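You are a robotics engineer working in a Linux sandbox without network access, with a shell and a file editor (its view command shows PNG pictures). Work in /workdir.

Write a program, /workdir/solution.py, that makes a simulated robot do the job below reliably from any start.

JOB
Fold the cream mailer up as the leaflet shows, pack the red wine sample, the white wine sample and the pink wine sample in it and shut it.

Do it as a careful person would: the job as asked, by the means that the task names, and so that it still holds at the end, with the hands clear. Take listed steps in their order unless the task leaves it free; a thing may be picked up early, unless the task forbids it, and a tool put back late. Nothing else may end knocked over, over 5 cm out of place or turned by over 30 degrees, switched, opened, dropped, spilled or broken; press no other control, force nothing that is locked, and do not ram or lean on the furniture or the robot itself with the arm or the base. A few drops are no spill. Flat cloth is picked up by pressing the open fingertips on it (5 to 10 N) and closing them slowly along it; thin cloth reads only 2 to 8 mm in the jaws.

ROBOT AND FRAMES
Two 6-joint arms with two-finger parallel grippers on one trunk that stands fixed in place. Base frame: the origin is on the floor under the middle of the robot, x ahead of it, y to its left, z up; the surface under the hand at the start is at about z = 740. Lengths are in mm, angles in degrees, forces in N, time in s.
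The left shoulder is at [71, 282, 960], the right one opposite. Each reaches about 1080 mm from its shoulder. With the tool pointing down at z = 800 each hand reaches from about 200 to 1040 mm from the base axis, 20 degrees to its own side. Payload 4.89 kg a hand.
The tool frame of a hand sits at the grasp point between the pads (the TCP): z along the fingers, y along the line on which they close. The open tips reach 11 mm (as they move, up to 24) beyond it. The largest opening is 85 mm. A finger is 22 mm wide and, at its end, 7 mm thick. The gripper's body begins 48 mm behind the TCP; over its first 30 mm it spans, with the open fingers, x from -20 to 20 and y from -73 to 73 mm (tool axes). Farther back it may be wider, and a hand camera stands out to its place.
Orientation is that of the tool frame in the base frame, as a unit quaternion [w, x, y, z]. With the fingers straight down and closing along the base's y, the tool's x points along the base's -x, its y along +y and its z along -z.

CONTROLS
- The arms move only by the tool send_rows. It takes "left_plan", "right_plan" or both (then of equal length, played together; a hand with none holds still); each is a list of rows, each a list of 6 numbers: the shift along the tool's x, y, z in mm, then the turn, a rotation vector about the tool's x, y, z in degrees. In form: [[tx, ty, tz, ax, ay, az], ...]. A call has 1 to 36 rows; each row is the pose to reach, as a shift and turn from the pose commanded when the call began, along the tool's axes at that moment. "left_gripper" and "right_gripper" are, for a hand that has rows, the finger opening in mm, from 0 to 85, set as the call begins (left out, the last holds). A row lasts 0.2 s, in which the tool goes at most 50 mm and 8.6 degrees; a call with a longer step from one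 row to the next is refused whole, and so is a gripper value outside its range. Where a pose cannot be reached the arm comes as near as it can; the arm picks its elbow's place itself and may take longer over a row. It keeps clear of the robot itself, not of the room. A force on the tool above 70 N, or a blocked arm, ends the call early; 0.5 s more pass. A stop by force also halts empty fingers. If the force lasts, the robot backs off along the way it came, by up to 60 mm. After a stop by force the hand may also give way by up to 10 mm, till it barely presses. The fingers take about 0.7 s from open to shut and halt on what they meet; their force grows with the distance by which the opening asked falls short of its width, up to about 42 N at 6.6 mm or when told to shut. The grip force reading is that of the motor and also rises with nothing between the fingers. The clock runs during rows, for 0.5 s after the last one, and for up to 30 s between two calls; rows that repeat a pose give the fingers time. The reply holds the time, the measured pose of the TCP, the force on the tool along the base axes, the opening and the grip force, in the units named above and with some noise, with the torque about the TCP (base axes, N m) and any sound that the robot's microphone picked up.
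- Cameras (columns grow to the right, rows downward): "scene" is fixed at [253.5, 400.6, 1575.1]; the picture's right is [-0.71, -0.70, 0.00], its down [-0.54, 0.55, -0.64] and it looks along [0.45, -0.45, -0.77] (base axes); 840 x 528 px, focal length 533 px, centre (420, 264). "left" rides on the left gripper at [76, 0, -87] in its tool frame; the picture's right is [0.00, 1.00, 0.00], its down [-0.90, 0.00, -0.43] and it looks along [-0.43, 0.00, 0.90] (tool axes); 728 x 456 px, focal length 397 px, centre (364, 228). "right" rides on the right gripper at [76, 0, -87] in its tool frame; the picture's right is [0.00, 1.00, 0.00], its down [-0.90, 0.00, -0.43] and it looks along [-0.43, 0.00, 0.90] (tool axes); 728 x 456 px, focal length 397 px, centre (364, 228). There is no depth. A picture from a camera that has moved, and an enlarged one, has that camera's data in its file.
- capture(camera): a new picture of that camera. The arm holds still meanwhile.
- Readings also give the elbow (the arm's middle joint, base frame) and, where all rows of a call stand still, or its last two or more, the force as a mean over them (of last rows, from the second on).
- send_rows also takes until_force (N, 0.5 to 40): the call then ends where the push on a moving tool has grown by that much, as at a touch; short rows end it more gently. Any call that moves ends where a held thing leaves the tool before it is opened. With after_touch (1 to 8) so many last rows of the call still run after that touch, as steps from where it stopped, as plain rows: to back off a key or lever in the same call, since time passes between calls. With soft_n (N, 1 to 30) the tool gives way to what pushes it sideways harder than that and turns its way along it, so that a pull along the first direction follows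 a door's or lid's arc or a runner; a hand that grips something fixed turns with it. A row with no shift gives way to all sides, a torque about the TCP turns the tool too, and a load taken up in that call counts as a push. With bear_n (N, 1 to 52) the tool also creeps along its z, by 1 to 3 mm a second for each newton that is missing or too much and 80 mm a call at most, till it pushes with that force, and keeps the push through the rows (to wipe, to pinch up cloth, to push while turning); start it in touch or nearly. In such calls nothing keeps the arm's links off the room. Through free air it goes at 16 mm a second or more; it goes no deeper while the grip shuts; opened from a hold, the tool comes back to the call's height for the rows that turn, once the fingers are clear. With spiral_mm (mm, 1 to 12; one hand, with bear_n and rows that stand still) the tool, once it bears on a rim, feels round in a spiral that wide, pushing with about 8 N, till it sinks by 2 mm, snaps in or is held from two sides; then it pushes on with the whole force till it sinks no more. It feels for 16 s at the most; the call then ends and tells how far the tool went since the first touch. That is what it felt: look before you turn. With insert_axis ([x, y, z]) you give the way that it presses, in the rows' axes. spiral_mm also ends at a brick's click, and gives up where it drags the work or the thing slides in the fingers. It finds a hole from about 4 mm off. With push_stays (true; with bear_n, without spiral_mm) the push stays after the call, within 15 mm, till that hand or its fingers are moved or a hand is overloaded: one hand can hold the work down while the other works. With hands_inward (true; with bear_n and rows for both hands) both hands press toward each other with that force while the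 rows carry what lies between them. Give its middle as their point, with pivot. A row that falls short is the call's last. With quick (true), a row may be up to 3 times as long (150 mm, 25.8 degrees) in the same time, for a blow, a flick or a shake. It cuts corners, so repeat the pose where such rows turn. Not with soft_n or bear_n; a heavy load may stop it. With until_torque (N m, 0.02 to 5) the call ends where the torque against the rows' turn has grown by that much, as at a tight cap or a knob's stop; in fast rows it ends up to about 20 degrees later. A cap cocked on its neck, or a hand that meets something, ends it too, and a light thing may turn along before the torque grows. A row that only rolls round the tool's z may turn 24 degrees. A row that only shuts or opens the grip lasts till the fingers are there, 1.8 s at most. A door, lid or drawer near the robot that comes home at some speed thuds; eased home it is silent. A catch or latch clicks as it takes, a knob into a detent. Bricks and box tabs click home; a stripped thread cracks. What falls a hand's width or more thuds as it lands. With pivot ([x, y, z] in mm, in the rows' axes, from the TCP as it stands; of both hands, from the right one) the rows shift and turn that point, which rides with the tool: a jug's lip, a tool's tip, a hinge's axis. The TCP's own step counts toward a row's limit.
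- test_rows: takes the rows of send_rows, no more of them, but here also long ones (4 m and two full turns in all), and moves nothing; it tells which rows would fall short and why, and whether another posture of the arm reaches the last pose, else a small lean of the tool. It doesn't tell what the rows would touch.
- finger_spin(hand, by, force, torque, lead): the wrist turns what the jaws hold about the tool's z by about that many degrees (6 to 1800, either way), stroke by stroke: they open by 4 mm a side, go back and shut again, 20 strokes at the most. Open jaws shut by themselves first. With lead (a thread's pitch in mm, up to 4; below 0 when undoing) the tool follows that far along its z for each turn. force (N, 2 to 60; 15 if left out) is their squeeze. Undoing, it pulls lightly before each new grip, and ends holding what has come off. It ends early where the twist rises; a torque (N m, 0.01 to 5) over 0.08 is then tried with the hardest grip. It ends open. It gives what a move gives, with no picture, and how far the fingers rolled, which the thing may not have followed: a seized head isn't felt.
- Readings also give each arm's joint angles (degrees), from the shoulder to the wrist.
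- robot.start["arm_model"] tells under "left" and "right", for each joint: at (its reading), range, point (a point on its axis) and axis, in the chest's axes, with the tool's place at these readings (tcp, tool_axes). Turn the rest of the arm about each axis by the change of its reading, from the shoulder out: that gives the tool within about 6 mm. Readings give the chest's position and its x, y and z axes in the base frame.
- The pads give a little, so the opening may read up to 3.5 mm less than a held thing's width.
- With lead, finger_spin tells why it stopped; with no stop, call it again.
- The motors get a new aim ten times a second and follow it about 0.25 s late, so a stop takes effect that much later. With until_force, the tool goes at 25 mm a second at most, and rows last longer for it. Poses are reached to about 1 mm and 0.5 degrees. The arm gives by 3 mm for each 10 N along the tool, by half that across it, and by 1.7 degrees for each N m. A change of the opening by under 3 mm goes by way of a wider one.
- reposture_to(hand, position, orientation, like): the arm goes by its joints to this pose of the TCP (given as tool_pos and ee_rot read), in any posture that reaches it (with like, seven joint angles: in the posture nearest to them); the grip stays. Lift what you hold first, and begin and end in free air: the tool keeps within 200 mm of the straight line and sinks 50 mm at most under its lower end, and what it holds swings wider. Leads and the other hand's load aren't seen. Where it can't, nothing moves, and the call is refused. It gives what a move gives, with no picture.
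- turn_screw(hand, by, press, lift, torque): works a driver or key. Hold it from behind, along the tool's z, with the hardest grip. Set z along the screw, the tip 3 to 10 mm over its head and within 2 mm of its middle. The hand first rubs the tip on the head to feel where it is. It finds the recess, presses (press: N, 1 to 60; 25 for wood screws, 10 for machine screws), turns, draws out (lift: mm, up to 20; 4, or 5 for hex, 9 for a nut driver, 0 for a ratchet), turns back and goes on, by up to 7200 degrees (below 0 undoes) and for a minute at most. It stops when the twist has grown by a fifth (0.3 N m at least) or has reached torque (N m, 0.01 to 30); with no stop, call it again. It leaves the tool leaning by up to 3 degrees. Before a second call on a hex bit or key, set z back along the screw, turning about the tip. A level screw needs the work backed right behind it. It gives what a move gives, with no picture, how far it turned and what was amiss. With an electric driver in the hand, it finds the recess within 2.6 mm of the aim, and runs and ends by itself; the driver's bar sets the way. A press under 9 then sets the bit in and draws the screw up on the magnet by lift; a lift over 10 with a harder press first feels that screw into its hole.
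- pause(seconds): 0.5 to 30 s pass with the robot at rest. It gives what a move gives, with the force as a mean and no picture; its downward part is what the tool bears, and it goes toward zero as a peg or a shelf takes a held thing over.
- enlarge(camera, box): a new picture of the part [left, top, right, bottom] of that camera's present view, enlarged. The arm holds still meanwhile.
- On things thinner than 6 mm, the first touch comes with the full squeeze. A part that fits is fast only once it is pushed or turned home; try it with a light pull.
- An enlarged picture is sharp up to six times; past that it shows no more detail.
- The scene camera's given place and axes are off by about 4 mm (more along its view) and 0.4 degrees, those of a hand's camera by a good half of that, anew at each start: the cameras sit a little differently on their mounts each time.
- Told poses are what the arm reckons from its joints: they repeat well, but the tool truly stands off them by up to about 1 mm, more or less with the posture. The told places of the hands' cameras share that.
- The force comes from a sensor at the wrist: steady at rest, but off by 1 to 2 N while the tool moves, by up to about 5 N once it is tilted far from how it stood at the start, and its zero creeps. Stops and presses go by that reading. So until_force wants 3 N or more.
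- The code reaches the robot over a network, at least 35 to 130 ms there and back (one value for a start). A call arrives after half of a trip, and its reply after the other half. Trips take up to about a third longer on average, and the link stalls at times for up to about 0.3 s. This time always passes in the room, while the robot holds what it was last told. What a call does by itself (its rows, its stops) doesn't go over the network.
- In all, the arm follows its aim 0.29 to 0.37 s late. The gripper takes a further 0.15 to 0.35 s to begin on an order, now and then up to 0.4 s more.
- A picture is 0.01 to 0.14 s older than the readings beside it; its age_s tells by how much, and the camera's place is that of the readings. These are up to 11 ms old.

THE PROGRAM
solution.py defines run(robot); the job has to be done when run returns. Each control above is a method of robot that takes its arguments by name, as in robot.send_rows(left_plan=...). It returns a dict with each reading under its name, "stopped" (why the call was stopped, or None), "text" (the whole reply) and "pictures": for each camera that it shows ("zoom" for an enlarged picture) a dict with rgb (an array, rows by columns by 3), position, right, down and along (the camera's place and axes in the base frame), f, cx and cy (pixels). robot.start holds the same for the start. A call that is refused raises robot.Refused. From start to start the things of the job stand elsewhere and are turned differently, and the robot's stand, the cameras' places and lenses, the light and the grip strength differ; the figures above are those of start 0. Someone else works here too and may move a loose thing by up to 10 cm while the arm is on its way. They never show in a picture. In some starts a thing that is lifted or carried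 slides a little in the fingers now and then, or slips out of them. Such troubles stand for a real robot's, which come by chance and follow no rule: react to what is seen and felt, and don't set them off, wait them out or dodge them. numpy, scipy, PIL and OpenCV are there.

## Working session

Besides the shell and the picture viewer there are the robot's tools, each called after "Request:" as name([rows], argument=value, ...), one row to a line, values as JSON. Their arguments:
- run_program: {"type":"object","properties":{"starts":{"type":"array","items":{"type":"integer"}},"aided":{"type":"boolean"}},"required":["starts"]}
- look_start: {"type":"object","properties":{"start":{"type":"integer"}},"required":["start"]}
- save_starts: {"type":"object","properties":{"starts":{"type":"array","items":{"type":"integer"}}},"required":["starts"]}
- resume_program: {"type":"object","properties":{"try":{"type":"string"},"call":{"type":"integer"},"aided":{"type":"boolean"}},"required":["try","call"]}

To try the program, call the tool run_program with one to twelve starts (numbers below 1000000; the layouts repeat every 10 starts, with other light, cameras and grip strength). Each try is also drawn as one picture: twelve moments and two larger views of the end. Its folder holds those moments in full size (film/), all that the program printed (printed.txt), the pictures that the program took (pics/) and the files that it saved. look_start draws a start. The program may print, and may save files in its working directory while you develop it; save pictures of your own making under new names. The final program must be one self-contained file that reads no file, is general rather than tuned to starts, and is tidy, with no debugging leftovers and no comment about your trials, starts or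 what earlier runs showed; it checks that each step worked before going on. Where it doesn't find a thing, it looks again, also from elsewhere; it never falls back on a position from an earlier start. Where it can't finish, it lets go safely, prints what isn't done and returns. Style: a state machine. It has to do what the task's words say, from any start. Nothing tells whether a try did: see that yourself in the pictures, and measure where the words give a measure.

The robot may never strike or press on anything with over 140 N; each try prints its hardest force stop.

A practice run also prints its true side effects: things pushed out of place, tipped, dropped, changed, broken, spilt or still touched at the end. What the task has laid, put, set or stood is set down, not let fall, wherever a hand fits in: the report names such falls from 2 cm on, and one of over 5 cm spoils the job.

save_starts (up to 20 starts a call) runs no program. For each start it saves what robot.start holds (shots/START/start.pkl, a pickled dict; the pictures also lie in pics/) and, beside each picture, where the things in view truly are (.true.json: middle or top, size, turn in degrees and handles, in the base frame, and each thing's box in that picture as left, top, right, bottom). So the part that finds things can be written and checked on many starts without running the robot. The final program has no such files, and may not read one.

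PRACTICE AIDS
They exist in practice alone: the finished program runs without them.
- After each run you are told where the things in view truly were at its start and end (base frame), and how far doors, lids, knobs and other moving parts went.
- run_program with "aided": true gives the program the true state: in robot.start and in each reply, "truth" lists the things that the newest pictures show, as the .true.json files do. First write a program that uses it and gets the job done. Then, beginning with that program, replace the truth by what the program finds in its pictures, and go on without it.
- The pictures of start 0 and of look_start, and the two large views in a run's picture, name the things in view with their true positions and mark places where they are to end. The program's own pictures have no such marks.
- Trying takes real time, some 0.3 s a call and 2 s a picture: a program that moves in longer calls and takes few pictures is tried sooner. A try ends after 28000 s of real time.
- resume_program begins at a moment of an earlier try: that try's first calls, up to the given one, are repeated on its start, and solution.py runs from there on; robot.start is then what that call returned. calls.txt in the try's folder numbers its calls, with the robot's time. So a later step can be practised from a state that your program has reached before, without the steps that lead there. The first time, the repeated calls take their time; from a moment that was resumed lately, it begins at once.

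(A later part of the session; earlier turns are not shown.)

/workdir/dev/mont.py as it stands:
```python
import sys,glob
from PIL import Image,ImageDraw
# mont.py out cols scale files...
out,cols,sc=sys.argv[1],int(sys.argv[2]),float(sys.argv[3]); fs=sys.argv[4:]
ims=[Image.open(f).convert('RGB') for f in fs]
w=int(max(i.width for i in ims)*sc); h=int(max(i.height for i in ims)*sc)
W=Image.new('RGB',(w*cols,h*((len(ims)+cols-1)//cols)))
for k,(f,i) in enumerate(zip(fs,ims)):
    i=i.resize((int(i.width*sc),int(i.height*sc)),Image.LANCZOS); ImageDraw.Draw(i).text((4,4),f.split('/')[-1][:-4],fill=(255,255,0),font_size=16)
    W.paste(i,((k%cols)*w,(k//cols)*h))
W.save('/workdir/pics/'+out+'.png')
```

```bash
cd /workdir; cat dev/dbg.py dev/st.py dev/r1.py; cat dev/mk.sh dev/last.sh
```

```text
import time, pickle
MOCK=False
np.set_printoptions(precision=1, suppress=True, linewidth=250)
class Dbg(Arms):
    def __init__(s,robot):
        super().__init__(robot); s.truth={}; s.n=0; s.t0=time.time(); s.B=np.eye(4); s.log=[]; s.take(robot.start); s.tag=''
    def take(s,r):
        ab=lambda n:'base' if n=='cream mailer' else 'lid' if n=='cream mailer lid' else ''.join(w[0] for w in n.split()[2:]) if n.startswith('cream mailer ') else n.split()[0]
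        s.fresh={ab(t['name']):t for t in r.get('truth') or []}; s.truth.update(s.fresh)
    def box(s):
        m=s.truth['base']; return pose([m['centre'][0],m['centre'][1],740],turn(Z,m['yaw']))
    def look(s,*cams,tag=''):
        F={}
        for c in cams:
            r=s.robot.capture(camera=NAME.get(c,c)); s.n+=1; s.take(r); F.update(s.fresh)
        b=F.get('base')
        print(f'#{s.n} LOOK',tag,' '.join(f"{n}={t['now']:.0f}" for n,t in sorted(F.items()) if 'now' in t), b and (b['centre'],b['yaw'],b['tilt']))
        s.log.append(dict(n=s.n,tag=tag,B=s.box() if 'base' in s.truth else s.B,A={n:t['now'] for n,t in s.truth.items() if 'now' in t},H={NAME[h]:(s.measured(h),float(s.read(h,'finger_gap'))) for h in NAME}))
        if not MOCK: pickle.dump(s.log,open('log.pkl','wb'))
        return r
    def note(s):
        s.n+=1; r=s.reply
        if MOCK: return
        extra=[l for l in r['text'].split('\n') if not any(l.startswith(k) for k in('time_s','left_','right_','chest','left joints allow','right joints allow'))]
        Bi=inv(s.B); o=f"#{s.n} t={r['time_s']} ({time.time()-s.t0:.0f})"
        for h in NAME:
            P=s.measured(h); g=float(s.read(h,'finger_gap'))
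            o+=f" | {NAME[h][0]}{apply(Bi@P,[0,0,tip_length(min(g,85))])} F{Bi[:3,:3]@s.read(h,'force')} g{g}"
        print(o,[e[:150] for e in extra] or '')
        if r['stopped'] and not s.allow or 'out of reach' in r['text']:
            s.look('scene',LEFT,RIGHT,tag='ABORT'); raise SystemExit
    allow=False


HALF_WIDTH, HALF_LENGTH, WALL = 58.5, 103.2, 65.2   # creases of the floor; height of a wall
SKIN = 1.5                                          # half the card's thickness
OVERHANG = 30.0
MIDDLE = vec(0, 50, 0)
TRAILING_EDGES = ((88.5, 258, -1, 0), (205, -55, 0, 1), (-205, 55, 0, -1), (-155, -86, 1, 0))


def heading_of(matrix):
    return np.degrees(np.arctan2(matrix[1, 0], matrix[0, 0]))


def tilted(elevation, heading):
    """A way of pointing: `elevation` below level, `heading` from +v toward -u."""
    return vec(-sind(heading) * cosd(elevation), cosd(heading) * cosd(elevation), -sind(elevation))


def swing(angle, radius):
    """Where the outer face of a panel is, `radius` from its crease: (outward, up)."""
    return vec(radius * cosd(angle) + SKIN * sind(angle), SKIN + radius * sind(angle) - SKIN * cosd(angle))


class Folding:
    def at(self, side, point, z, x, gap=0, corner=(0, 0)):
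        """The tool pose that puts the fingertips at a point of the box; written for the right hand."""
        mirror = vec(side, 1, 1)
        rotation = axes(mirror * z, mirror * x)
        tip = vec(corner[0], side * corner[1], tip_length(gap))
        return self.box @ pose(mirror * point - rotation @ tip, rotation)

    def touch(self, side, point, way, z, x):
        """The pose in which the shut fingers' leading corner is at `point` when they push along `way`."""
        along = axes(z, x).T @ unit(way)
        return self.at(side, point, z, x, 0, np.clip(3 * along[:2], -1, 1) * (11, 7))

    def parked(self, side):
        return self.at(side, vec(270, -60, 210), -Z, -Y)

    def hold_floor(self, side, lengthwise=False):
        if lengthwise:
            gap, hold = 50, lambda h: self.at(side, vec(30, 19, h), -Z, -Y, 50)
        else:
            gap, hold = 32, lambda h: self.at(side, vec(42, 0, h), tilted(72, 90), X, 32, (11, 0))
        self.arms.move(side, [hold(130), hold(8)], grip=gap)
        self.arms.press(side, 26)

    def let_go(self, side):
        a = self.arms
        a.unpress(side)
        a.move(side, [a.shifted(side, 115 * Z), self.parked(side)])

    def can_slide(self, side, point):
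        """Whether an upright fingertip of this hand can slide on the table at this point."""
        return point[0] > self.edge + 20 and np.hypot(point[0] - 60, point[1] + side * 420) < 905

    def feel_table(self, side, low):
        """Lowers a fingertip to the table; gives the height at which it slides with a light push."""
        a = self.arms
        a.allow = True
        a.move(side, [low], speed=2, until_force=3)
        a.allow = False
        return a.measured(side)[2, 3] - tip_length(0) - TABLE - 0.5

    def route(self, goal):
        return [blend(self.box, goal, share, MIDDLE) for share in np.linspace(0, 1, 9)]

    def can_pull(self, goal):
        nooks = np.array([[apply(p, (side * 165, 70, 0)) for side in NAME] for p in self.route(goal)])
        forward = np.einsum('psk,pk->ps', nooks[:-1] - nooks[1:], [p[:3, 1] for p in self.route(goal)[1:]])
        return forward.min() > -0.1 and all(self.can_slide(s, n) for pair in nooks for s, n in zip(NAME, pair))

    def pull_blank(self, goal):
        """Pulls the flat blank to the goal with a fingertip in the nook behind each side wall."""
        a = self.arms

        def finger(side, blank, room, height):
            return blank @ pose([side * (162 + room), 71 + room, height + tip_length(0)], axes(-Z, -Y))
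        a.play({s: [finger(s, self.box, 7, 90), finger(s, self.box, 7, 6)] for s in NAME}, {LEFT: 0, RIGHT: 0})
        level = {s: self.feel_table(s, finger(s, self.box, 7, -5)) for s in NAME}
        a.play({s: [finger(s, p, 0.7, level[s]) for p in self.route(goal)] for s in NAME}, speed=16, rest=1)
        a.play({s: [finger(s, goal, 6, 3), finger(s, goal, 6, 130)] for s in NAME})
        self.last = goal

    def turn_blank(self, degrees):
        """Pins the blank's middle with one hand and pushes an edge round it with the other."""
        a = self.arms
        sense = np.sign(degrees)
        spun = [self.box @ pose(MIDDLE) @ pose((0, 0, 0), turn(Z, t)) @ pose(-MIDDLE)
                for t in np.linspace(0, degrees, int(abs(degrees) / 4) + 2)]

        def stroke(side, point, way):
            poses = []
            for p in spun:
                tip = apply(p, point - 15 * way)
                if not self.can_slide(side, tip) or side * (apply(p, MIDDLE) - tip)[1] < 100:
                    break
                poses.append(p)
            return poses
        edges = [(vec(sense * u, v, 0), vec(sense * du, dv, 0)) for u, v, du, dv in TRAILING_EDGES]
        side, point, way = max(((s, *e) for s in NAME for e in edges), key=lambda c: len(stroke(*c)))
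        poses = stroke(side, point, way)
        print('turn', side, point, len(poses), len(spun))
        if len(poses) < 2:
            raise Setback('no edge of the blank can be pushed round')
        x = max((X, -X, Y, -Y), key=lambda d: -(poses[len(poses) // 2][:3, :3] @ d)[0])
        half = 11 if abs(x @ way) > 0.5 else 7
        finger = lambda blank, room, height: blank @ pose(point - way * (half + room) + (height + tip_length(0)) * Z, axes(-Z, x))
        slant = vec(0, -side * 0.4, -1)
        pin = lambda height: pose(apply(self.box, MIDDLE) + (height + 4) * Z - tip_length(0) * unit(slant), axes(slant, -X))
        a.play({side: [finger(self.box, 10, 90), finger(self.box, 10, 6)], -side: [pin(90), pin(7)]}, {LEFT: 0, RIGHT: 0})
        a.press(-side, 7)
        level = self.feel_table(side, finger(self.box, 10, -5))
        a.move(side, [finger(p, 0, level) for p in poses], speed=18, rest=1)
        a.unpress(-side)
        a.play({side: [finger(poses[-1], 8, 4), finger(poses[-1], 8, 130)], -side: [pin(15), pin(130)]})
        self.last = poses[-1]

    def under_front(self, u, out, up, elevation=35, heading=12, angle=0):
        return self.touch(LEFT, vec(u, -out, up), vec(0, sind(angle), cosd(angle)), tilted(elevation, heading), -Z)

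    def loosen_back(self):
        a = self.arms
        hold = lambda h: self.at(RIGHT, vec(15, 84, h), -Z, -Y, 80)
        lift = lambda angle: self.under_front(35, *(swing(angle, 165) - (HALF_WIDTH, 0)), angle=angle)
        a.play({RIGHT: [hold(120), hold(8)],
                LEFT: [self.under_front(80, 145, 60, 55, 20), self.under_front(35, 145, -18)]}, {LEFT: 0, RIGHT: 80})
        a.press(RIGHT, 26)
        a.move(LEFT, [lift(-7)] + [lift(t) for t in range(0, 61, 5)], speed=18)
        a.look('scene', tag='loosened')
        a.move(LEFT, [lift(t) for t in range(50, 9, -10)] + [self.under_front(35, 145, 20)])

    def back_wall(self):
        a = self.arms
        hold = lambda v, h: self.at(LEFT, vec(5, v, h), tilted(38, 0), -Z, 70, (11, 0))
        aside = self.at(RIGHT, vec(200, 130, 160), tilted(50, 80), -Y)
        a.unpress(RIGHT)
        a.play({RIGHT: [a.shifted(RIGHT, 130 * Z), aside],
                LEFT: [self.under_front(20, 140, 110), hold(-8, 70)]}, {LEFT: 70})
        a.move(LEFT, [hold(-8, 8)], speed=15)
        a.press(LEFT, 30)
        a.look('scene', RIGHT, tag='held')

        def push(angle, radius, u=80, elevation=25, heading=90):
            out, up = swing(angle, radius)
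            roll = min(angle, 90)
            return self.touch(RIGHT, vec(u, HALF_WIDTH + out, up), vec(0, -sind(angle), cosd(angle)),
                              tilted(elevation, heading), vec(0, -sind(roll), cosd(roll)))
        a.move(RIGHT, [push(30, 130, 200), push(12, 130, 175)], grip=0)
        a.move(RIGHT, [push(12, 130)], speed=20)
        a.move(RIGHT, [push(t, 130, elevation=25 + max(0, t - 60) / 3, heading=90 + max(0, t - 50) / 3) for t in range(20, 101, 8)], speed=20)
        a.look('scene', tag='100')
        a.move(RIGHT, [push(98, 55, 80, 42, 105)] + [push(t, 55, 80, 42 + (t - 100) / 4, 105 - (t - 100) / 3) for t in (106, 114, 122, 130, 136, 140)], speed=12, rest=1)
        a.look('scene', tag='140')
        a.move(RIGHT, [push(t, 55, 80, 42, 105) for t in (120, 100, 80, 65)] + [push(65, 55, 200, 42, 105), aside], speed=25)
        a.look('scene', RIGHT, tag='back up')
        a.unpress(LEFT)
        a.play({LEFT: [self.under_front(30, 140, 40), self.under_front(60, 145, -18)], RIGHT: [self.at(RIGHT, vec(230, 0, 160), tilted(70, 80), -Y)]}, {LEFT: 0})

    def front_wall(self):
        a = self.arms
        self.hold_floor(RIGHT, lengthwise=True)

        def push(angle):
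            out, up = swing(angle, 51)
            share = np.clip((angle - 40) / 100, 0, 1)
            return self.under_front(60, HALF_WIDTH + out, up, 35 + 17 * share, 12 + 18 * share, angle)
        a.move(LEFT, [push(t) for t in [-18, *range(0, 131, 10), 137, 142]], speed=15, rest=1)
        a.look('scene', RIGHT, tag='fw 140')
        a.move(LEFT, [push(t) for t in (120, 100, 80, 60)] + [self.under_front(140, 100, 110, 55, 50)])
        a.look('scene', RIGHT, tag='front up')

    def ears(self, side):
        a = self.arms
        for end in (-1, 1):
            def push(angle, radius=42, rise=0):
                out, inward = swing(angle, radius) - (0, SKIN)
                lean = np.interp(angle, (0, 60, 150), (82, 82, 72))
                v = HALF_WIDTH + 33 * cosd(lean) - inward * sind(lean)
                up = SKIN + 33 * sind(lean) + inward * cosd(lean)
                normal = vec(-sind(angle), -end * cosd(angle), 0)
                heading = 90 + end * np.interp(angle, (0, 60, 150), (12, 0, -18))
                return self.touch(side, vec(100 + out, end * v, up + rise), normal, tilted(35, heading), -Y)
            start = [push(-20, 110, 60), push(-20, 100), push(-20)]
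            a.move(side, start, grip=0)
            a.move(side, [push(t) for t in range(0, 161, 10)], speed=10, rest=1)
            a.look('scene', -side, tag='ear pushed')
            a.move(side, [push(t) for t in (130, 100, 70)] + [push(50, 60), self.at(side, vec(200, 0, 90), tilted(35, 90), -Y)])
            a.look(side, tag='ear')

    def outer_wall(self, side):
        a = self.arms

        def push(angle, v=-40):
            out, up = swing(angle, 105)
            return self.touch(side, vec(HALF_LENGTH + out, v, up), vec(-sind(angle), 0, cosd(angle)), tilted(35, 15), -Z)
        a.move(side, [self.at(side, vec(215, -85, 70), tilted(55, 20), -Y), push(-9, -75), push(-9)], grip=0)
        a.move(side, [push(t) for t in range(0, 97, 8)], speed=15, rest=1)
        a.look('scene', -side, tag='outer pushed')
        a.move(side, [push(t) for t in (80, 60, 40, 30)] + [push(30, -80)])
        a.look('scene', -side, tag='outer')

    def roll_wall(self, side):
        a = self.arms

        def finger(u, up, elevation=90, gap=45):
            """The inner finger's pad edge at (u, up)."""
            return self.at(side, vec(u, 0, up), tilted(elevation, 90), -Y, gap, (0, gap / 2))

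        def rising(angle):
            out, up = swing(angle, 115) + 7 * vec(sind(angle), -cosd(angle))
            return finger(HALF_LENGTH + out, up, 35)

        def over(angle):
            radius = 46
            return finger(HALF_LENGTH - radius * sind(angle) + 9 * cosd(angle),
                          WALL + SKIN + radius * cosd(angle) + 2 * sind(angle), 35 + 55 * angle / 90)
        a.move(side, [finger(270, 130, 35), finger(250, 80, 35), rising(35)], grip=45)
        a.move(side, [rising(t) for t in range(45, 91, 9)] + [over(t) for t in range(0, 91, 10)], speed=12)
        a.look('scene', -side, tag='over')
        a.move(side, [finger(62, 55), finger(61, 24)], speed=6)
        a.look(-side, tag='down')
        for gap in (38, 31, 24, 17, 12, 0):
            a.move(side, [finger(106 - max(gap, 10), 24, 90, max(gap, 10))], grip=gap, rest=2)
            if gap in (24, 12, 0): a.look(-side, tag=f'gap {gap}')
        a.move(side, [a.aim[side]], grip=22, rest=3)
        a.move(side, [a.shifted(side, 70 * Z), self.parked(side)])
        a.look('scene', -side, tag='rolled')
def place(f,a):
    y0={753:-60,736:-130,756:140,714:60,766:-10,861:-40,754:20,740:20,724:-30,836:60}[int(f.box[0,3])]
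    goal=pose([f.edge+OVERHANG,y0,740],turn(Z,-90))
    for i in range(5):
        d,t=apart(f.box,goal)
        if d<8 and t<2: break
        if f.can_pull(goal): f.pull_blank(goal)
        else: f.turn_blank((-90-heading_of(f.box)+180)%360-180)
        if MOCK: a.robot.B=f.last
        a.look(RIGHT,LEFT,tag='shoved'); a.B=f.box=a.box()
def run(robot):
    f=Folding(); a=f.arms=Dbg(robot); a.B=f.box=a.box(); f.edge=670 if abs(f.box[0,3]-861)<3 else 606
    far=f.box[0,3]>800
    place(f,a)
    if far and not MOCK: return
    f.loosen_back(); f.back_wall(); a.B=f.box=a.box(); f.front_wall()
#!/bin/bash
cd /workdir/dev; cat "$@" > ../solution.py; python3 -m py_compile ../solution.py
#!/bin/bash
# last.sh cols scale [pattern]
cd /workdir; date; d=$(ls -d runs/* | tail -1); echo $d
python3 dev/mont.py m ${1:-3} ${2:-0.6} $(ls $d/pics/*${3}*.png | grep -v 000_)
```

View /workdir/pics/leaf.png

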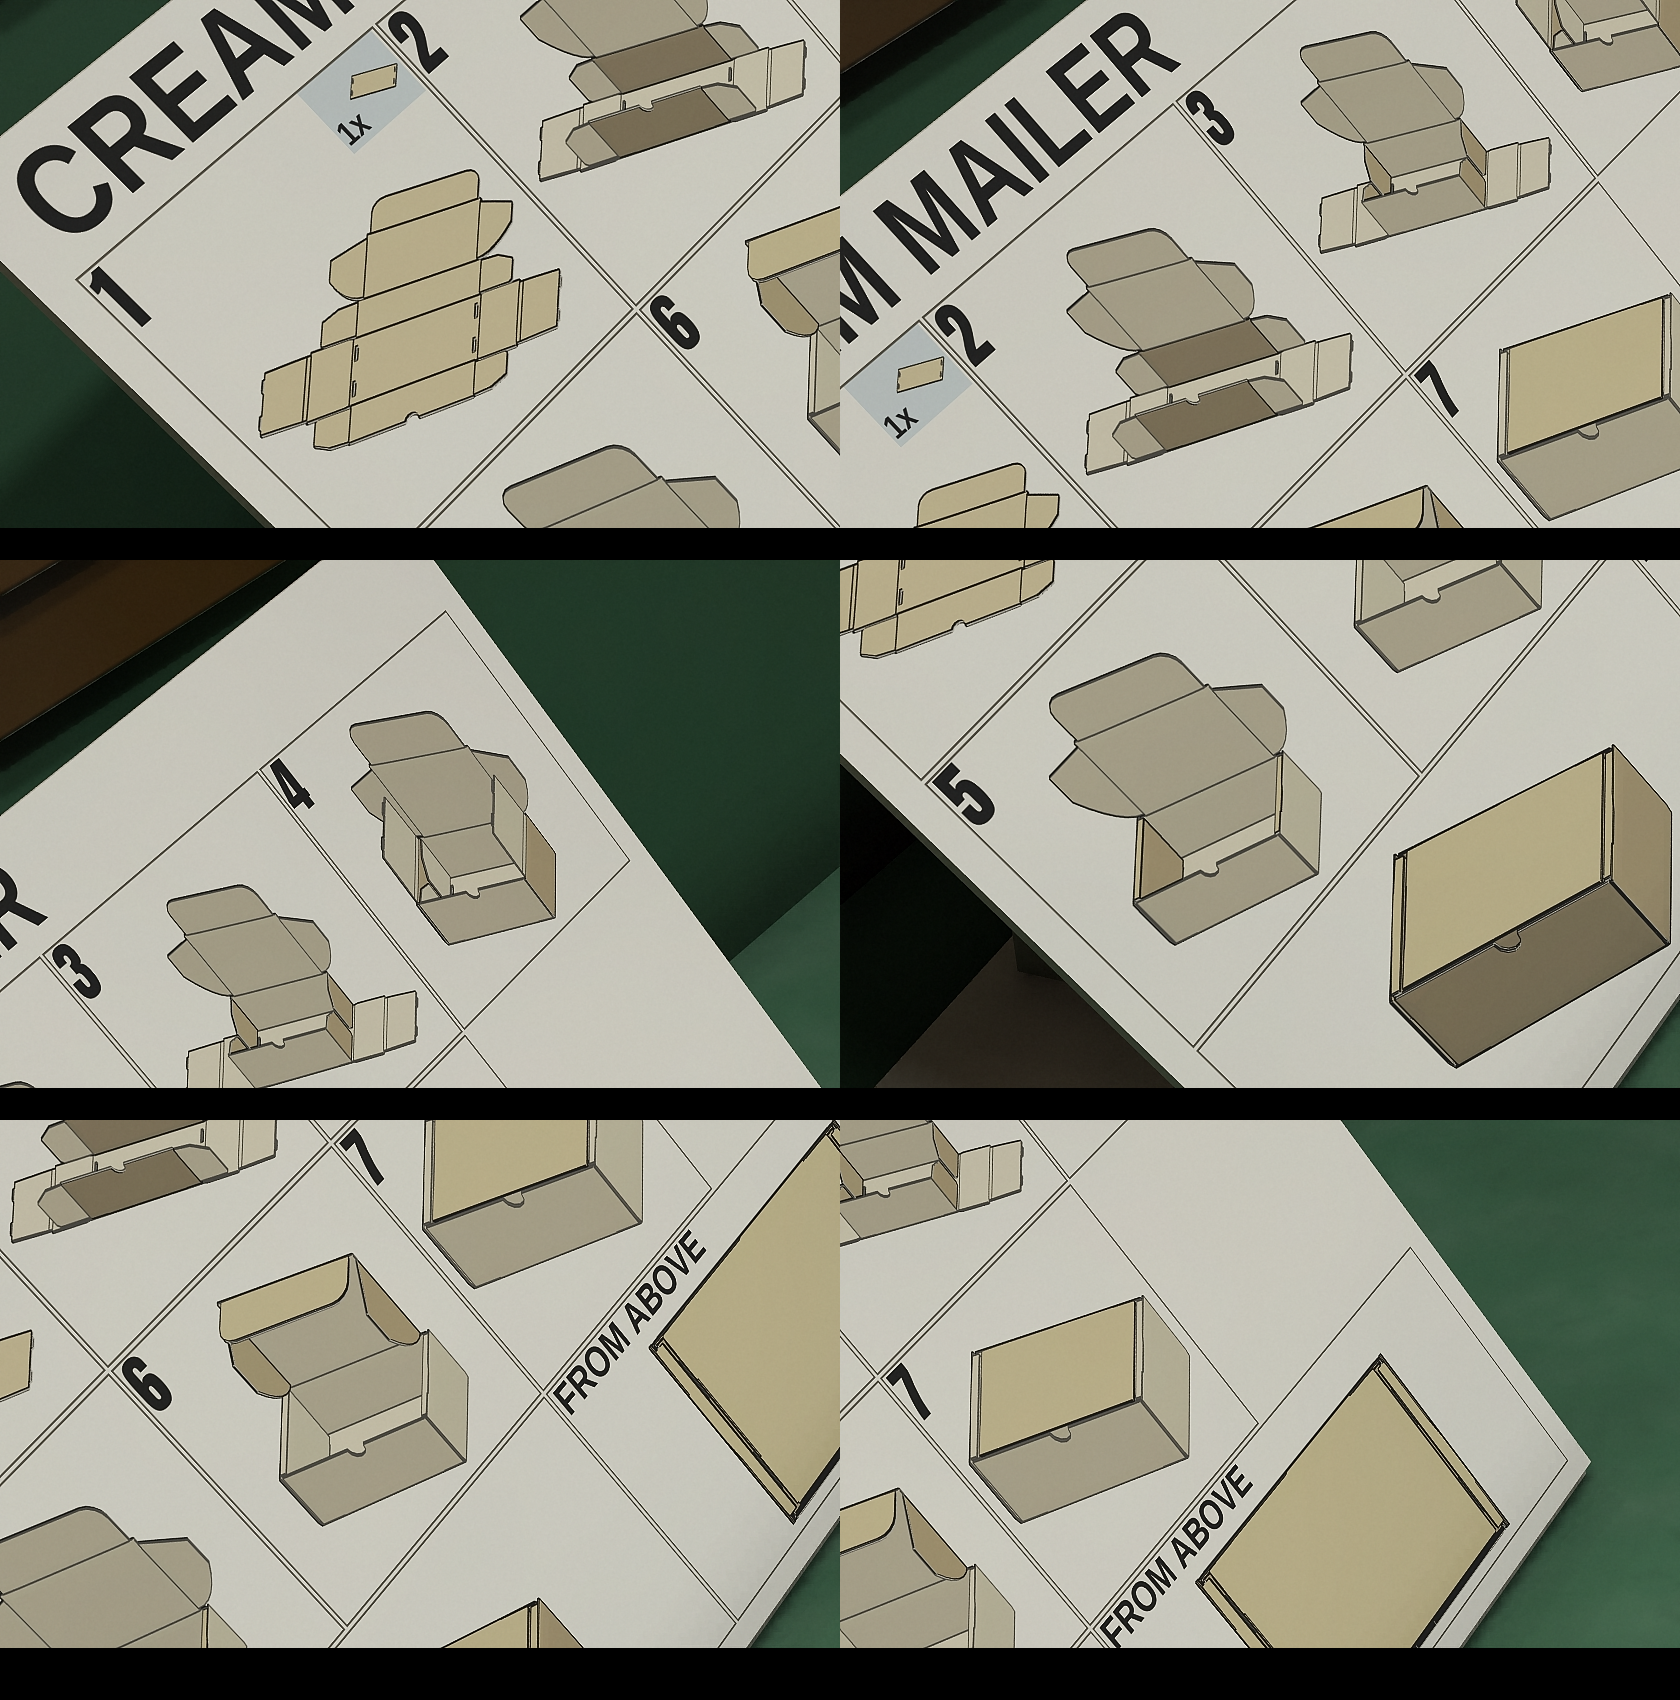

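View /workdir/start0/pics/000_scene.png

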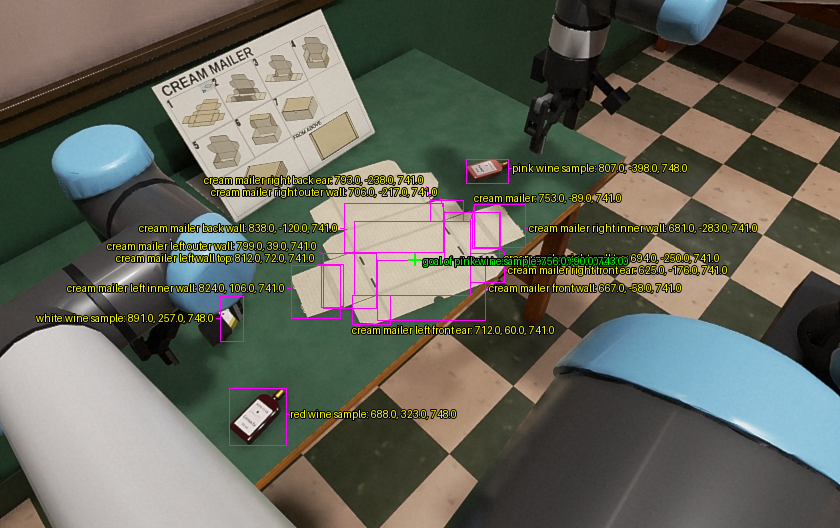

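Request:
run_program(starts=[3,9], aided=true)

```text
start 3: the program ran to its end; ended at 55 s after 33 calls; force stops 0; side effects: club box back is still touched; club box lid is still touched; picture: runs/016_start3/film.png
truly, at the start (base frame, mm): cream mailer middle [714.0, 83.0, 741.0], turned -84.0 degrees; red wine sample middle [801.0, 374.0, 748.0], turned -155.0 degrees; cream mailer inside top [718.0, 84.0, 743.0], turned -84.0 degrees; white wine sample middle [1004.0, 289.0, 748.0], turned -152.0 degrees; pink wine sample middle [980.0, -104.0, 748.0], turned -32.0 degrees; cream mailer left front ear middle [611.0, 198.0, 741.0], turned to -0.0 degrees (shut 90.0, open 0.0); cream mailer left inner wall middle [691.0, 289.0, 741.0], turned to 0.0 degrees (shut 90.0, open 0.0); cream mailer left wall top middle [695.0, 254.0, 741.0], turned to 0.0 degrees (shut 90.0, open 0.0); cream mailer left outer wall middle [699.0, 218.0, 741.0], turned to -0.0 degrees (shut 90.0, open 0.0); cream mailer right front ear middle [639.0, -52.0, 741.0], turned to -0.0 degrees (shut 90.0, open 0.0); cream mailer right inner wall middle [737.0, -123.0, 741.0], turned to 0.0 degrees (shut 90.0, open 0.0); cream mailer right wall top middle [734.0, -88.0, 741.0], turned to 0.0 degrees (shut 90.0, open 0.0); cream mailer front wall middle [624.0, 73.0, 741.0], turned to 0.0 degrees (shut 90.0, open 0.0); cream mailer left back ear middle [789.0, 218.0, 741.0], turned to 0.0 degrees (shut 90.0, open 0.0); cream mailer right outer wall middle [730.0, -52.0, 741.0], turned to -0.0 degrees (shut 90.0, open 0.0); cream mailer right back ear middle [818.0, -32.0, 741.0], turned to 0.0 degrees (shut 90.0, open 0.0)
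truly, at the end (base frame, mm): cream mailer middle [607.0, 50.0, 743.0], turned -91.0 degrees; red wine sample middle [801.0, 374.0, 748.0], turned -155.0 degrees; cream mailer inside top [610.0, 50.0, 746.0], turned -91.0 degrees; white wine sample middle [1004.0, 289.0, 748.0], turned -152.0 degrees; pink wine sample middle [980.0, -104.0, 748.0], turned -32.0 degrees; cream mailer back wall middle [653.0, 49.0, 803.0], turned to 70.7 degrees (shut 90.0, open 0.0); cream mailer front wall middle [527.0, 52.0, 699.0], turned to 0.7 degrees (shut 90.0, open 0.0); cream mailer left outer wall middle [608.0, 186.0, 744.0], turned to 0.1 degrees (shut 90.0, open 0.0); cream mailer left back ear middle [655.0, 175.0, 803.0], turned to -1.1 degrees (shut 90.0, open 0.0); cream mailer left front ear middle [530.0, 178.0, 700.0], turned to -0.0 degrees (shut 90.0, open 0.0); cream mailer lid middle [636.0, 49.0, 891.0], turned to 1.2 degrees (shut 90.0, open 0.0); cream mailer right lid wing middle [633.0, -67.0, 890.0], turned to 4.8 degrees (shut 90.0, open 0.0); cream mailer left wall top middle [609.0, 222.0, 744.0], turned to -0.0 degrees (shut 90.0, open 0.0); cream mailer right outer wall middle [605.0, -86.0, 742.0], turned to 0.1 degrees (shut 90.0, open 0.0); cream mailer left lid wing middle [638.0, 165.0, 892.0], turned to 0.0 degrees (shut 90.0, open 0.0); cream mailer right back ear middle [651.0, -76.0, 801.0], turned to 1.0 degrees (shut 90.0, open 0.0)
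truly, parts that move: cream mailer left front ear turns from 90 (shut) to 0 (open) degrees: -0 at the start, -0 to -0 on the way, -0 at the end; cream mailer left inner wall turns from 90 (shut) to 0 (open) degrees: 0 at the start, 0 to 0 on the way, -0 at the end; cream mailer left wall top turns from 90 (shut) to 0 (open) degrees: 0 at the start, 0 to 0 on the way, -0 at the end; cream mailer left outer wall turns from 90 (shut) to 0 (open) degrees: -0 at the start, -0 to 2.6 on the way, 0.1 at the end; cream mailer right front ear turns from 90 (shut) to 0 (open) degrees: -0 at the start, -0 to -0 on the way, -0 at the end; cream mailer right inner wall turns from 90 (shut) to 0 (open) degrees: 0 at the start, -0.1 to 0 on the way, -0.1 at the end; cream mailer right wall top turns from 90 (shut) to 0 (open) degrees: 0 at the start, 0 to 0 on the way, -0 at the end; cream mailer front wall turns from 90 (shut) to 0 (open) degrees: 0 at the start, 0 to 6.7 on the way, 0.7 at the end
6.3] F[-0.7 -0.8 -1. ] g0.0 | r[14.6 84.2  2.3] F[ 1.5 -5.1 26.4] g84.0 
#10 t=20.6 (27) | l[-32.5 -33.4 134.5] F[-0.6 -3.  -3.3] g0.0 | r[14.5 85.3  2.5] F[ 1.7 -1.2 25.5] g84.0 
#11 LOOK loosened bw=57 fw=7 lbe=0 lfe=0 lid=0 llw=0 low=2 rbe=0 rfe=0 rlw=0 row=2 ([665.0, 62.0, 791.0], -90.0, 57)
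#12 t=22.7 (31) | l[ -35.7 -151.7   11.7] F[-1.1 -0.7 -1.1] g0.0 | r[14.5 85.   2.3] F[ 2.2 -2.6 25.5] g84.0 
#13 t=25.1 (34) | l[ -35.8 -151.3   11.4] F[-0.9 -0.9 -1.1] g0.0 | r[15.  84.6  4.7] F[-0.6 -0.1  0.1] g85.2 ['stopped in row 2 (right hand): the held thing left the tool; the commanded pose is now the measured one']
#14 t=26.7 (36) | l[ -35.8 -151.3   11.4] F[-0.7 -1.1 -1.1] g0.0 | r[15.1 84.4 13. ] F[-0.  -0.2 -0.4] g80.3 
#15 t=29.7 (38) | l[-5.2 -1.4 80. ] F[-0.6 -1.3 -1.4] g70.1 | r[207.6 128.4 169.2] F[-1.3  0.8  0.7] g80.3 
#16 t=31.4 (39) | l[-4.9 -1.4 17.4] F[-0.6 -0.5 -0.4] g70.1 | r[207.5 128.4 169.2] F[-0.7  0.4  1. ] g80.3 
#17 t=33.8 (42) | l[-4.4 -1.3 11.2] F[-2.7 -1.8 29.2] g72.5 | r[207.8 127.7 169.7] F[-0.7  0.3  0.7] g80.3 
#19 LOOK held bw=20 fw=1 lbe=0 lfe=0 low=0 lwt=0 rbe=0 rfe=0 rlw=0 row=0 rwt=0 ([637.0, 62.0, 741.0], -90.0, 0)
#20 t=37.4 (50) | l[-4.4 -1.3 11.1] F[-2.1 -1.6 29.3] g72.5 | r[180.3 188.1  18.7] F[-1.1  0.9  1.5] g0.0 
#21 t=39.2 (53) | l[-5.7 -1.8 11. ] F[-4.9 -1.  29.8] g72.8 | r[ 89.5 189.5  20.8] F[9.8 4.  2.1] g0.0 
#22 t=43.5 (65) | l[-6.  -1.6 11. ] F[-5.4 -0.2 30. ] g72.8 | r[ 76.8  47.2 131.5] F[-1.7  1.7  0.9] g0.0 
#23 LOOK 100 bw=98 fw=1 lbe=0 lfe=-0 lid=6 low=1 rbe=0 rfe=0 rlw=5 row=0 tf=-0 ([637.0, 64.0, 741.0], -88.0, 0)
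#24 t=47.2 (75) | l[-5.8 -1.7 10.9] F[-5.5 -0.9 29.4] g72.8 | r[75.1 29.9 45.3] F[-0.8  6.1  5.6] g0.0 
#25 LOOK 140 bw=136 fw=1 lbe=-2 lid=-4 llw=0 low=0 rbe=-2 riw=0 rlw=5 row=0 rwt=-0 ([637.0, 64.0, 741.0], -88.0, 0)
#26 t=52.2 (90) | l[-5.6 -1.7 11. ] F[-5.1 -1.1 29.8] g72.8 | r[201.  129.9 159.8] F[-1.4  0.2  0.3] g0.0 
#28 LOOK back up bw=65 fw=1 lbe=-1 lfe=-0 lid=-0 low=0 lwt=-0 rbe=1 rfe=0 rlw=5 row=0 ([637.0, 64.0, 741.0], -88.0, 0)
#29 t=53.7 (95) | l[-4.7 -1.4 11.5] F[-2.1 -2.4  4.4] g70.1 | r[201.  130.4 159.4] F[-1.1 -0.3  0.6] g0.0 
#30 t=54.9 (97) | l[-11.8 -33.8   9. ] F[-0.9 -6.7  2.3] g17.7 | r[207.8  97.6 159.3] F[-2.2 -1.4  0. ] g0.0 ['stopped in row 3 (left hand): the held thing left the tool; the commanded pose is now the measured one']
#33 LOOK ABORT bw=71 fw=1 lbe=-1 lfe=-0 lid=1 liw=-0 llw=0 low=0 lwt=-0 rbe=1 riw=-0 rlw=5 row=0 ([607.0, 50.0, 743.0], -91.0, 28)

start 9: the program crashed; ended at 23 s after 16 calls; force stops 0; side effects: none; picture: runs/016_start9/film.png
truly, at the start (base frame, mm): cream mailer middle [836.0, 54.0, 741.0], turned 55.0 degrees; red wine sample middle [878.0, 386.0, 748.0], turned 83.0 degrees; cream mailer inside top [832.0, 56.0, 743.0], turned 55.0 degrees; white wine sample middle [773.0, 548.0, 748.0], turned 139.0 degrees; pink wine sample middle [780.0, -266.0, 748.0], turned 85.0 degrees; cream mailer tuck flap middle [617.0, 206.0, 741.0], turned to -0.0 degrees (shut 90.0, open 0.0); cream mailer right lid wing middle [753.0, 253.0, 741.0], turned to 0.0 degrees (shut 90.0, open 0.0); cream mailer lid middle [687.0, 157.0, 741.0], turned to -0.0 degrees (shut 90.0, open 0.0); cream mailer right back ear middle [834.0, 209.0, 741.0], turned to 0.0 degrees (shut 90.0, open 0.0);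 cream mailer back wall middle [761.0, 106.0, 741.0], turned to -0.0 degrees (shut 90.0, open 0.0); cream mailer left lid wing middle [621.0, 62.0, 741.0], turned to 0.0 degrees (shut 90.0, open 0.0); cream mailer left inner wall middle [718.0, -116.0, 741.0], turned to 0.0 degrees (shut 90.0, open 0.0); cream mailer left back ear middle [690.0, 2.0, 741.0], turned to 0.0 degrees (shut 90.0, open 0.0); cream mailer left wall top middle [738.0, -87.0, 741.0], turned to 0.0 degrees (shut 90.0, open 0.0); cream mailer left outer wall middle [758.0, -58.0, 741.0], turned to -0.0 degrees (shut 90.0, open 0.0); cream mailer right outer wall middle [913.0, 166.0, 741.0], turned to -0.0 degrees (shut 90.0, open 0.0)
truly, at the end (base frame, mm): cream mailer middle [802.0, 52.0, 741.0], turned 18.0 degrees; red wine sample middle [878.0, 386.0, 748.0], turned 83.0 degrees; cream mailer inside top [801.0, 56.0, 743.0], turned 18.0 degrees; white wine sample middle [773.0, 548.0, 748.0], turned 139.0 degrees; pink wine sample middle [780.0, -266.0, 748.0], turned 85.0 degrees; cream mailer back wall middle [774.0, 138.0, 742.0], turned to 0.0 degrees (shut 90.0, open 0.0); cream mailer left inner wall middle [605.0, -12.0, 742.0], turned to -0.0 degrees (shut 90.0, open 0.0); cream mailer left wall top middle [638.0, -1.0, 742.0], turned to -0.0 degrees (shut 90.0, open 0.0); cream mailer left front ear middle [710.0, -72.0, 742.0], turned to 0.0 degrees (shut 90.0, open 0.0); cream mailer left outer wall middle [673.0, 10.0, 742.0], turned to 0.0 degrees (shut 90.0, open 0.0); cream mailer lid middle [746.0, 223.0, 742.0], turned to -0.0 degrees (shut 90.0, open 0.0); cream mailer right back ear middle [894.0, 176.0, 742.0], turned to 0.1 degrees (shut 90.0, open 0.0); cream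 mailer left back ear middle [654.0, 98.0, 742.0], turned to 0.1 degrees (shut 90.0, open 0.0); cream mailer right outer wall middle [931.0, 94.0, 742.0], turned to 0.0 degrees (shut 90.0, open 0.0); cream mailer front wall middle [830.0, -35.0, 742.0], turned to 0.0 degrees (shut 90.0, open 0.0); cream mailer right lid wing middle [857.0, 260.0, 742.0], turned to 0.0 degrees (shut 90.0, open 0.0)
truly, parts that move: cream mailer tuck flap turns from 90 (shut) to 0 (open) degrees: -0 at the start, -0 to -0 on the way, -0 at the end; cream mailer right lid wing turns from 90 (shut) to 0 (open) degrees: 0 at the start, 0 to 0 on the way, 0 at the end; cream mailer lid turns from 90 (shut) to 0 (open) degrees: -0 at the start, -0 to -0 on the way, -0 at the end; cream mailer right back ear turns from 90 (shut) to 0 (open) degrees: 0 at the start, 0 to 0.1 on the way, 0.1 at the end; cream mailer back wall turns from 90 (shut) to 0 (open) degrees: -0 at the start, -0 to -0 on the way, 0 at the end; cream mailer left lid wing turns from 90 (shut) to 0 (open) degrees: 0 at the start, 0 to 0 on the way, 0 at the end; cream mailer left inner wall turns from 90 (shut) to 0 (open) degrees: 0 at the start, -0.1 to 0 on the way, -0 at the end; cream mailer left back ear turns from 90 (shut) to 0 (open) degrees: 0 at the start, 0 to 0.1 on the way, 0.1 at the end
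0 | r[-204.5  -72.6    5.6] F[-0.4 -0.9  0.7] g0.0 
#2 t=5.0 (5) | l[ 0.4 50.   3.8] F[-1.3  1.9  6.8] g0.0 | r[-204.5  -72.1    6.2] F[-0.1 -0.3  0.3] g0.0 
#3 t=6.9 (8) | l[ 0.4 50.   3.8] F[-1.2  2.1  6.6] g0.0 | r[-204.6  -72.    -0.7] F[-0.1  0.   0.1] g0.0 ["stopped in row 6 (right hand): the force on the tool changed by as much as was asked; the commanded pose now lies on the row's line, as far along as t"]
#4 t=10.0 (14) | l[ 0.6 50.3  3.5] F[-0.3  1.3  6.5] g0.0 | r[-229.5   92.8   -0.5] F[-1.6 -3.2  2.7] g0.0 
#5 t=11.1 (16) | l[-0.3 50.4 13. ] F[-0.5 -0.1 -0.1] g0.0 | r[-229.2   93.1   -0.5] F[-1.4 -1.8  2.9] g0.0 
#6 t=12.6 (18) | l[  0.   50.1 130.9] F[-0.4  0.2  0. ] g0.0 | r[-233.8   86.3  130.1] F[-0.4 -0.3  0.7] g0.0 
#8 LOOK shoved bw=-0 fw=0 lbe=0 lfe=0 lid=0 liw=-0 low=0 lwt=-0 rbe=0 row=0 rwt=-0 ([805.0, 51.0, 741.0], 21.0, 0)
turn 1 [-205.  -55.    0.] 2 29
#9 t=14.3 (21) | l[ 0.1 49.9  9.2] F[-0.  -0.9  0.2] g0.0 | r[-204.5  -71.5    6.3] F[ 0.4 -0.4  0.4] g0.0 
#10 t=16.6 (24) | l[ 0.1 50.   3.6] F[-1.7 -0.1  7.3] g0.0 | r[-204.9  -71.5    6.3] F[ 0.4  0.1 -0.5] g0.0 
#11 t=18.3 (27) | l[ 0.2 49.9  3.6] F[-1.7  0.   7.3] g0.0 | r[-205.2  -71.6   -0.4] F[ 0.4 -0.3  1. ] g0.0 ["stopped in row 6 (right hand): the force on the tool changed by as much as was asked; the commanded pose now lies on the row's line, as far along as t"]
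#12 t=19.6 (29) | l[ 0.3 50.8  3.5] F[ 1.4 -1.1  4.7] g0.0 | r[-211.9  -48.1   -0.6] F[ 0.9 -2.8  3. ] g0.0 
#13 t=20.8 (30) | l[ 0.  49.8 12.2] F[-0.  -0.1 -0.2] g0.0 | r[-212.1  -47.9   -0.6] F[ 0.6 -2.4  3. ] g0.0 
#14 t=22.4 (32) | l[ -0.2  49.9 131. ] F[-1.  -0.8 -0.2] g0.0 | r[-212.   -55.9  129.8] F[ 0.1 -1.2  0.3] g0.0 
#16 LOOK shoved bw=0 fw=0 lbe=0 lfe=0 lid=-0 liw=-0 low=0 lwt=-0 rbe=0 rlw=0 row=0 ([802.0, 52.0, 741.0], 18.0, 0)
turn 1 [-205.  -55.    0.] 1 29
Traceback (most recent call last):
  File "solution.py", line 416, in run
    place(f,a)
    ~~~~~^^^^^
  File "solution.py", line 410, in place
    else: f.turn_blank((-90-heading_of(f.box)+180)%360-180)
          ~~~~~~~~~~~~^^^^^^^^^^^^^^^^^^^^^^^^^^^^^^^^^^^^^
  File "solution.py", line 279, in turn_blank
    raise Setback('no edge of the blank can be pushed round')
<run_path>.Setback: no edge of the blank can be pushed round
```

```bash
cd /workdir; ls runs | tail -3; cut -c1-260 runs/016_start3/printed.txt | head -20; ls runs/016_start3/pics; python3 dev/mont.py m 3 0.7 $(ls runs/016_start3/pics/*.png | grep -v 000_ | tail -12)
```

```text
015_start3
016_start3
016_start9
#1 t=2.8 (2) | l[-168.8   78.     5.9] F[-0.2  0.1  0.5] g0.0 | r[168.   78.2   6.2] F[-0.1  0.  -0.3] g0.0 
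#2 t=4.5 (3) | l[-169.3   77.8   -0.3] F[-0.9  0.1  1.1] g0.0 | r[168.1  78.    6.1] F[0.  0.1 0.1] g0.0 ["stopped in row 5 (left hand): the force on the tool changed by as much as was asked; the commanded pose now lies on the row's line, as far along as th"]
#3 t=6.3 (5) | l[-169.3   77.8   -0.3] F[-0.7  0.2  0.5] g0.0 | r[168.1  78.   -0.4] F[-0.2  0.6  0.8] g0.0 ["stopped in row 6 (right hand): the force on the tool changed by as much as was asked; the commanded pose now lies on the row's line, as far along as t
#4 t=9.2 (10) | l[-138.9    8.3   -0.2] F[-0.2  0.2  0.9] g0.0 | r[184.5 -25.5  -0.4] F[-0.6  1.7  3.2] g0.0 
#5 t=11.0 (12) | l[-144.3   13.8  130.1] F[-0.5  0.2 -0.2] g0.0 | r[190.1 -21.  130.6] F[-0.   0.5 -0.2] g0.0 
#7 LOOK shoved bw=-0 lbe=0 liw=0 llw=0 low=0 lwt=0 rbe=0 riw=0 rlw=0 row=-0 rwt=0 ([637.0, 62.0, 742.0], -90.0, 0)
#8 t=14.1 (17) | l[ -36.  -151.7  -26.2] F[-1.  -1.1 -0.6] g0.0 | r[15.3 84.2  8.1] F[0.  0.  0.3] g80.3 
#9 t=16.5 (20) | l[ -35.9 -151.8  -26.3] F[-0.7 -0.8 -1. ] g0.0 | r[14.6 84.2  2.3] F[ 1.5 -5.1 26.4] g84.0 
#10 t=20.6 (27) | l[-32.5 -33.4 134.5] F[-0.6 -3.  -3.3] g0.0 | r[14.5 85.3  2.5] F[ 1.7 -1.2 25.5] g84.0 
#11 LOOK loosened bw=57 fw=7 lbe=0 lfe=0 lid=0 llw=0 low=2 rbe=0 rfe=0 rlw=0 row=2 ([665.0, 62.0, 791.0], -90.0, 57)
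#12 t=22.7 (31) | l[ -35.7 -151.7   11.7] F[-1.1 -0.7 -1.1] g0.0 | r[14.5 85.   2.3] F[ 2.2 -2.6 25.5] g84.0 
#13 t=25.1 (34) | l[ -35.8 -151.3   11.4] F[-0.9 -0.9 -1.1] g0.0 | r[15.  84.6  4.7] F[-0.6 -0.1  0.1] g85.2 ['stopped in row 2 (right hand): the held thing left the tool; the commanded pose is now the measured one']
#14 t=26.7 (36) | l[ -35.8 -151.3   11.4] F[-0.7 -1.1 -1.1] g0.0 | r[15.1 84.4 13. ] F[-0.  -0.2 -0.4] g80.3 
#15 t=29.7 (38) | l[-5.2 -1.4 80. ] F[-0.6 -1.3 -1.4] g70.1 | r[207.6 128.4 169.2] F[-1.3  0.8  0.7] g80.3 
#16 t=31.4 (39) | l[-4.9 -1.4 17.4] F[-0.6 -0.5 -0.4] g70.1 | r[207.5 128.4 169.2] F[-0.7  0.4  1. ] g80.3 
#17 t=33.8 (42) | l[-4.4 -1.3 11.2] F[-2.7 -1.8 29.2] g72.5 | r[207.8 127.7 169.7] F[-0.7  0.3  0.7] g80.3 
#19 LOOK held bw=20 fw=1 lbe=0 lfe=0 low=0 lwt=0 rbe=0 rfe=0 rlw=0 row=0 rwt=0 ([637.0, 62.0, 741.0], -90.0, 0)
#20 t=37.4 (50) | l[-4.4 -1.3 11.1] F[-2.1 -1.6 29.3] g72.5 | r[180.3 188.1  18.7] F[-1.1  0.9  1.5] g0.0 
#21 t=39.2 (53) | l[-5.7 -1.8 11. ] F[-4.9 -1.  29.8] g72.8 | r[ 89.5 189.5  20.8] F[9.8 4.  2.1] g0.0 
#22 t=43.5 (65) | l[-6.  -1.6 11. ] F[-5.4 -0.2 30. ] g72.8 | r[ 76.8  47.2 131.5] F[-1.7  1.7  0.9] g0.0 
000_left.json
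000_left.png
000_right.json
000_right.png
000_scene.json
000_scene.png
007_right.json
007_right.png
008_left.json
008_left.png
014_scene.json
014_scene.png
023_scene.json
023_scene.png
024_right.json
024_right.png
029_scene.json
029_scene.png
031_scene.json
031_scene.png
033_scene.json
033_scene.png
034_right.json
034_right.png
037_scene.json
037_scene.png
038_left.json
038_left.png
039_right.json
039_right.png
```

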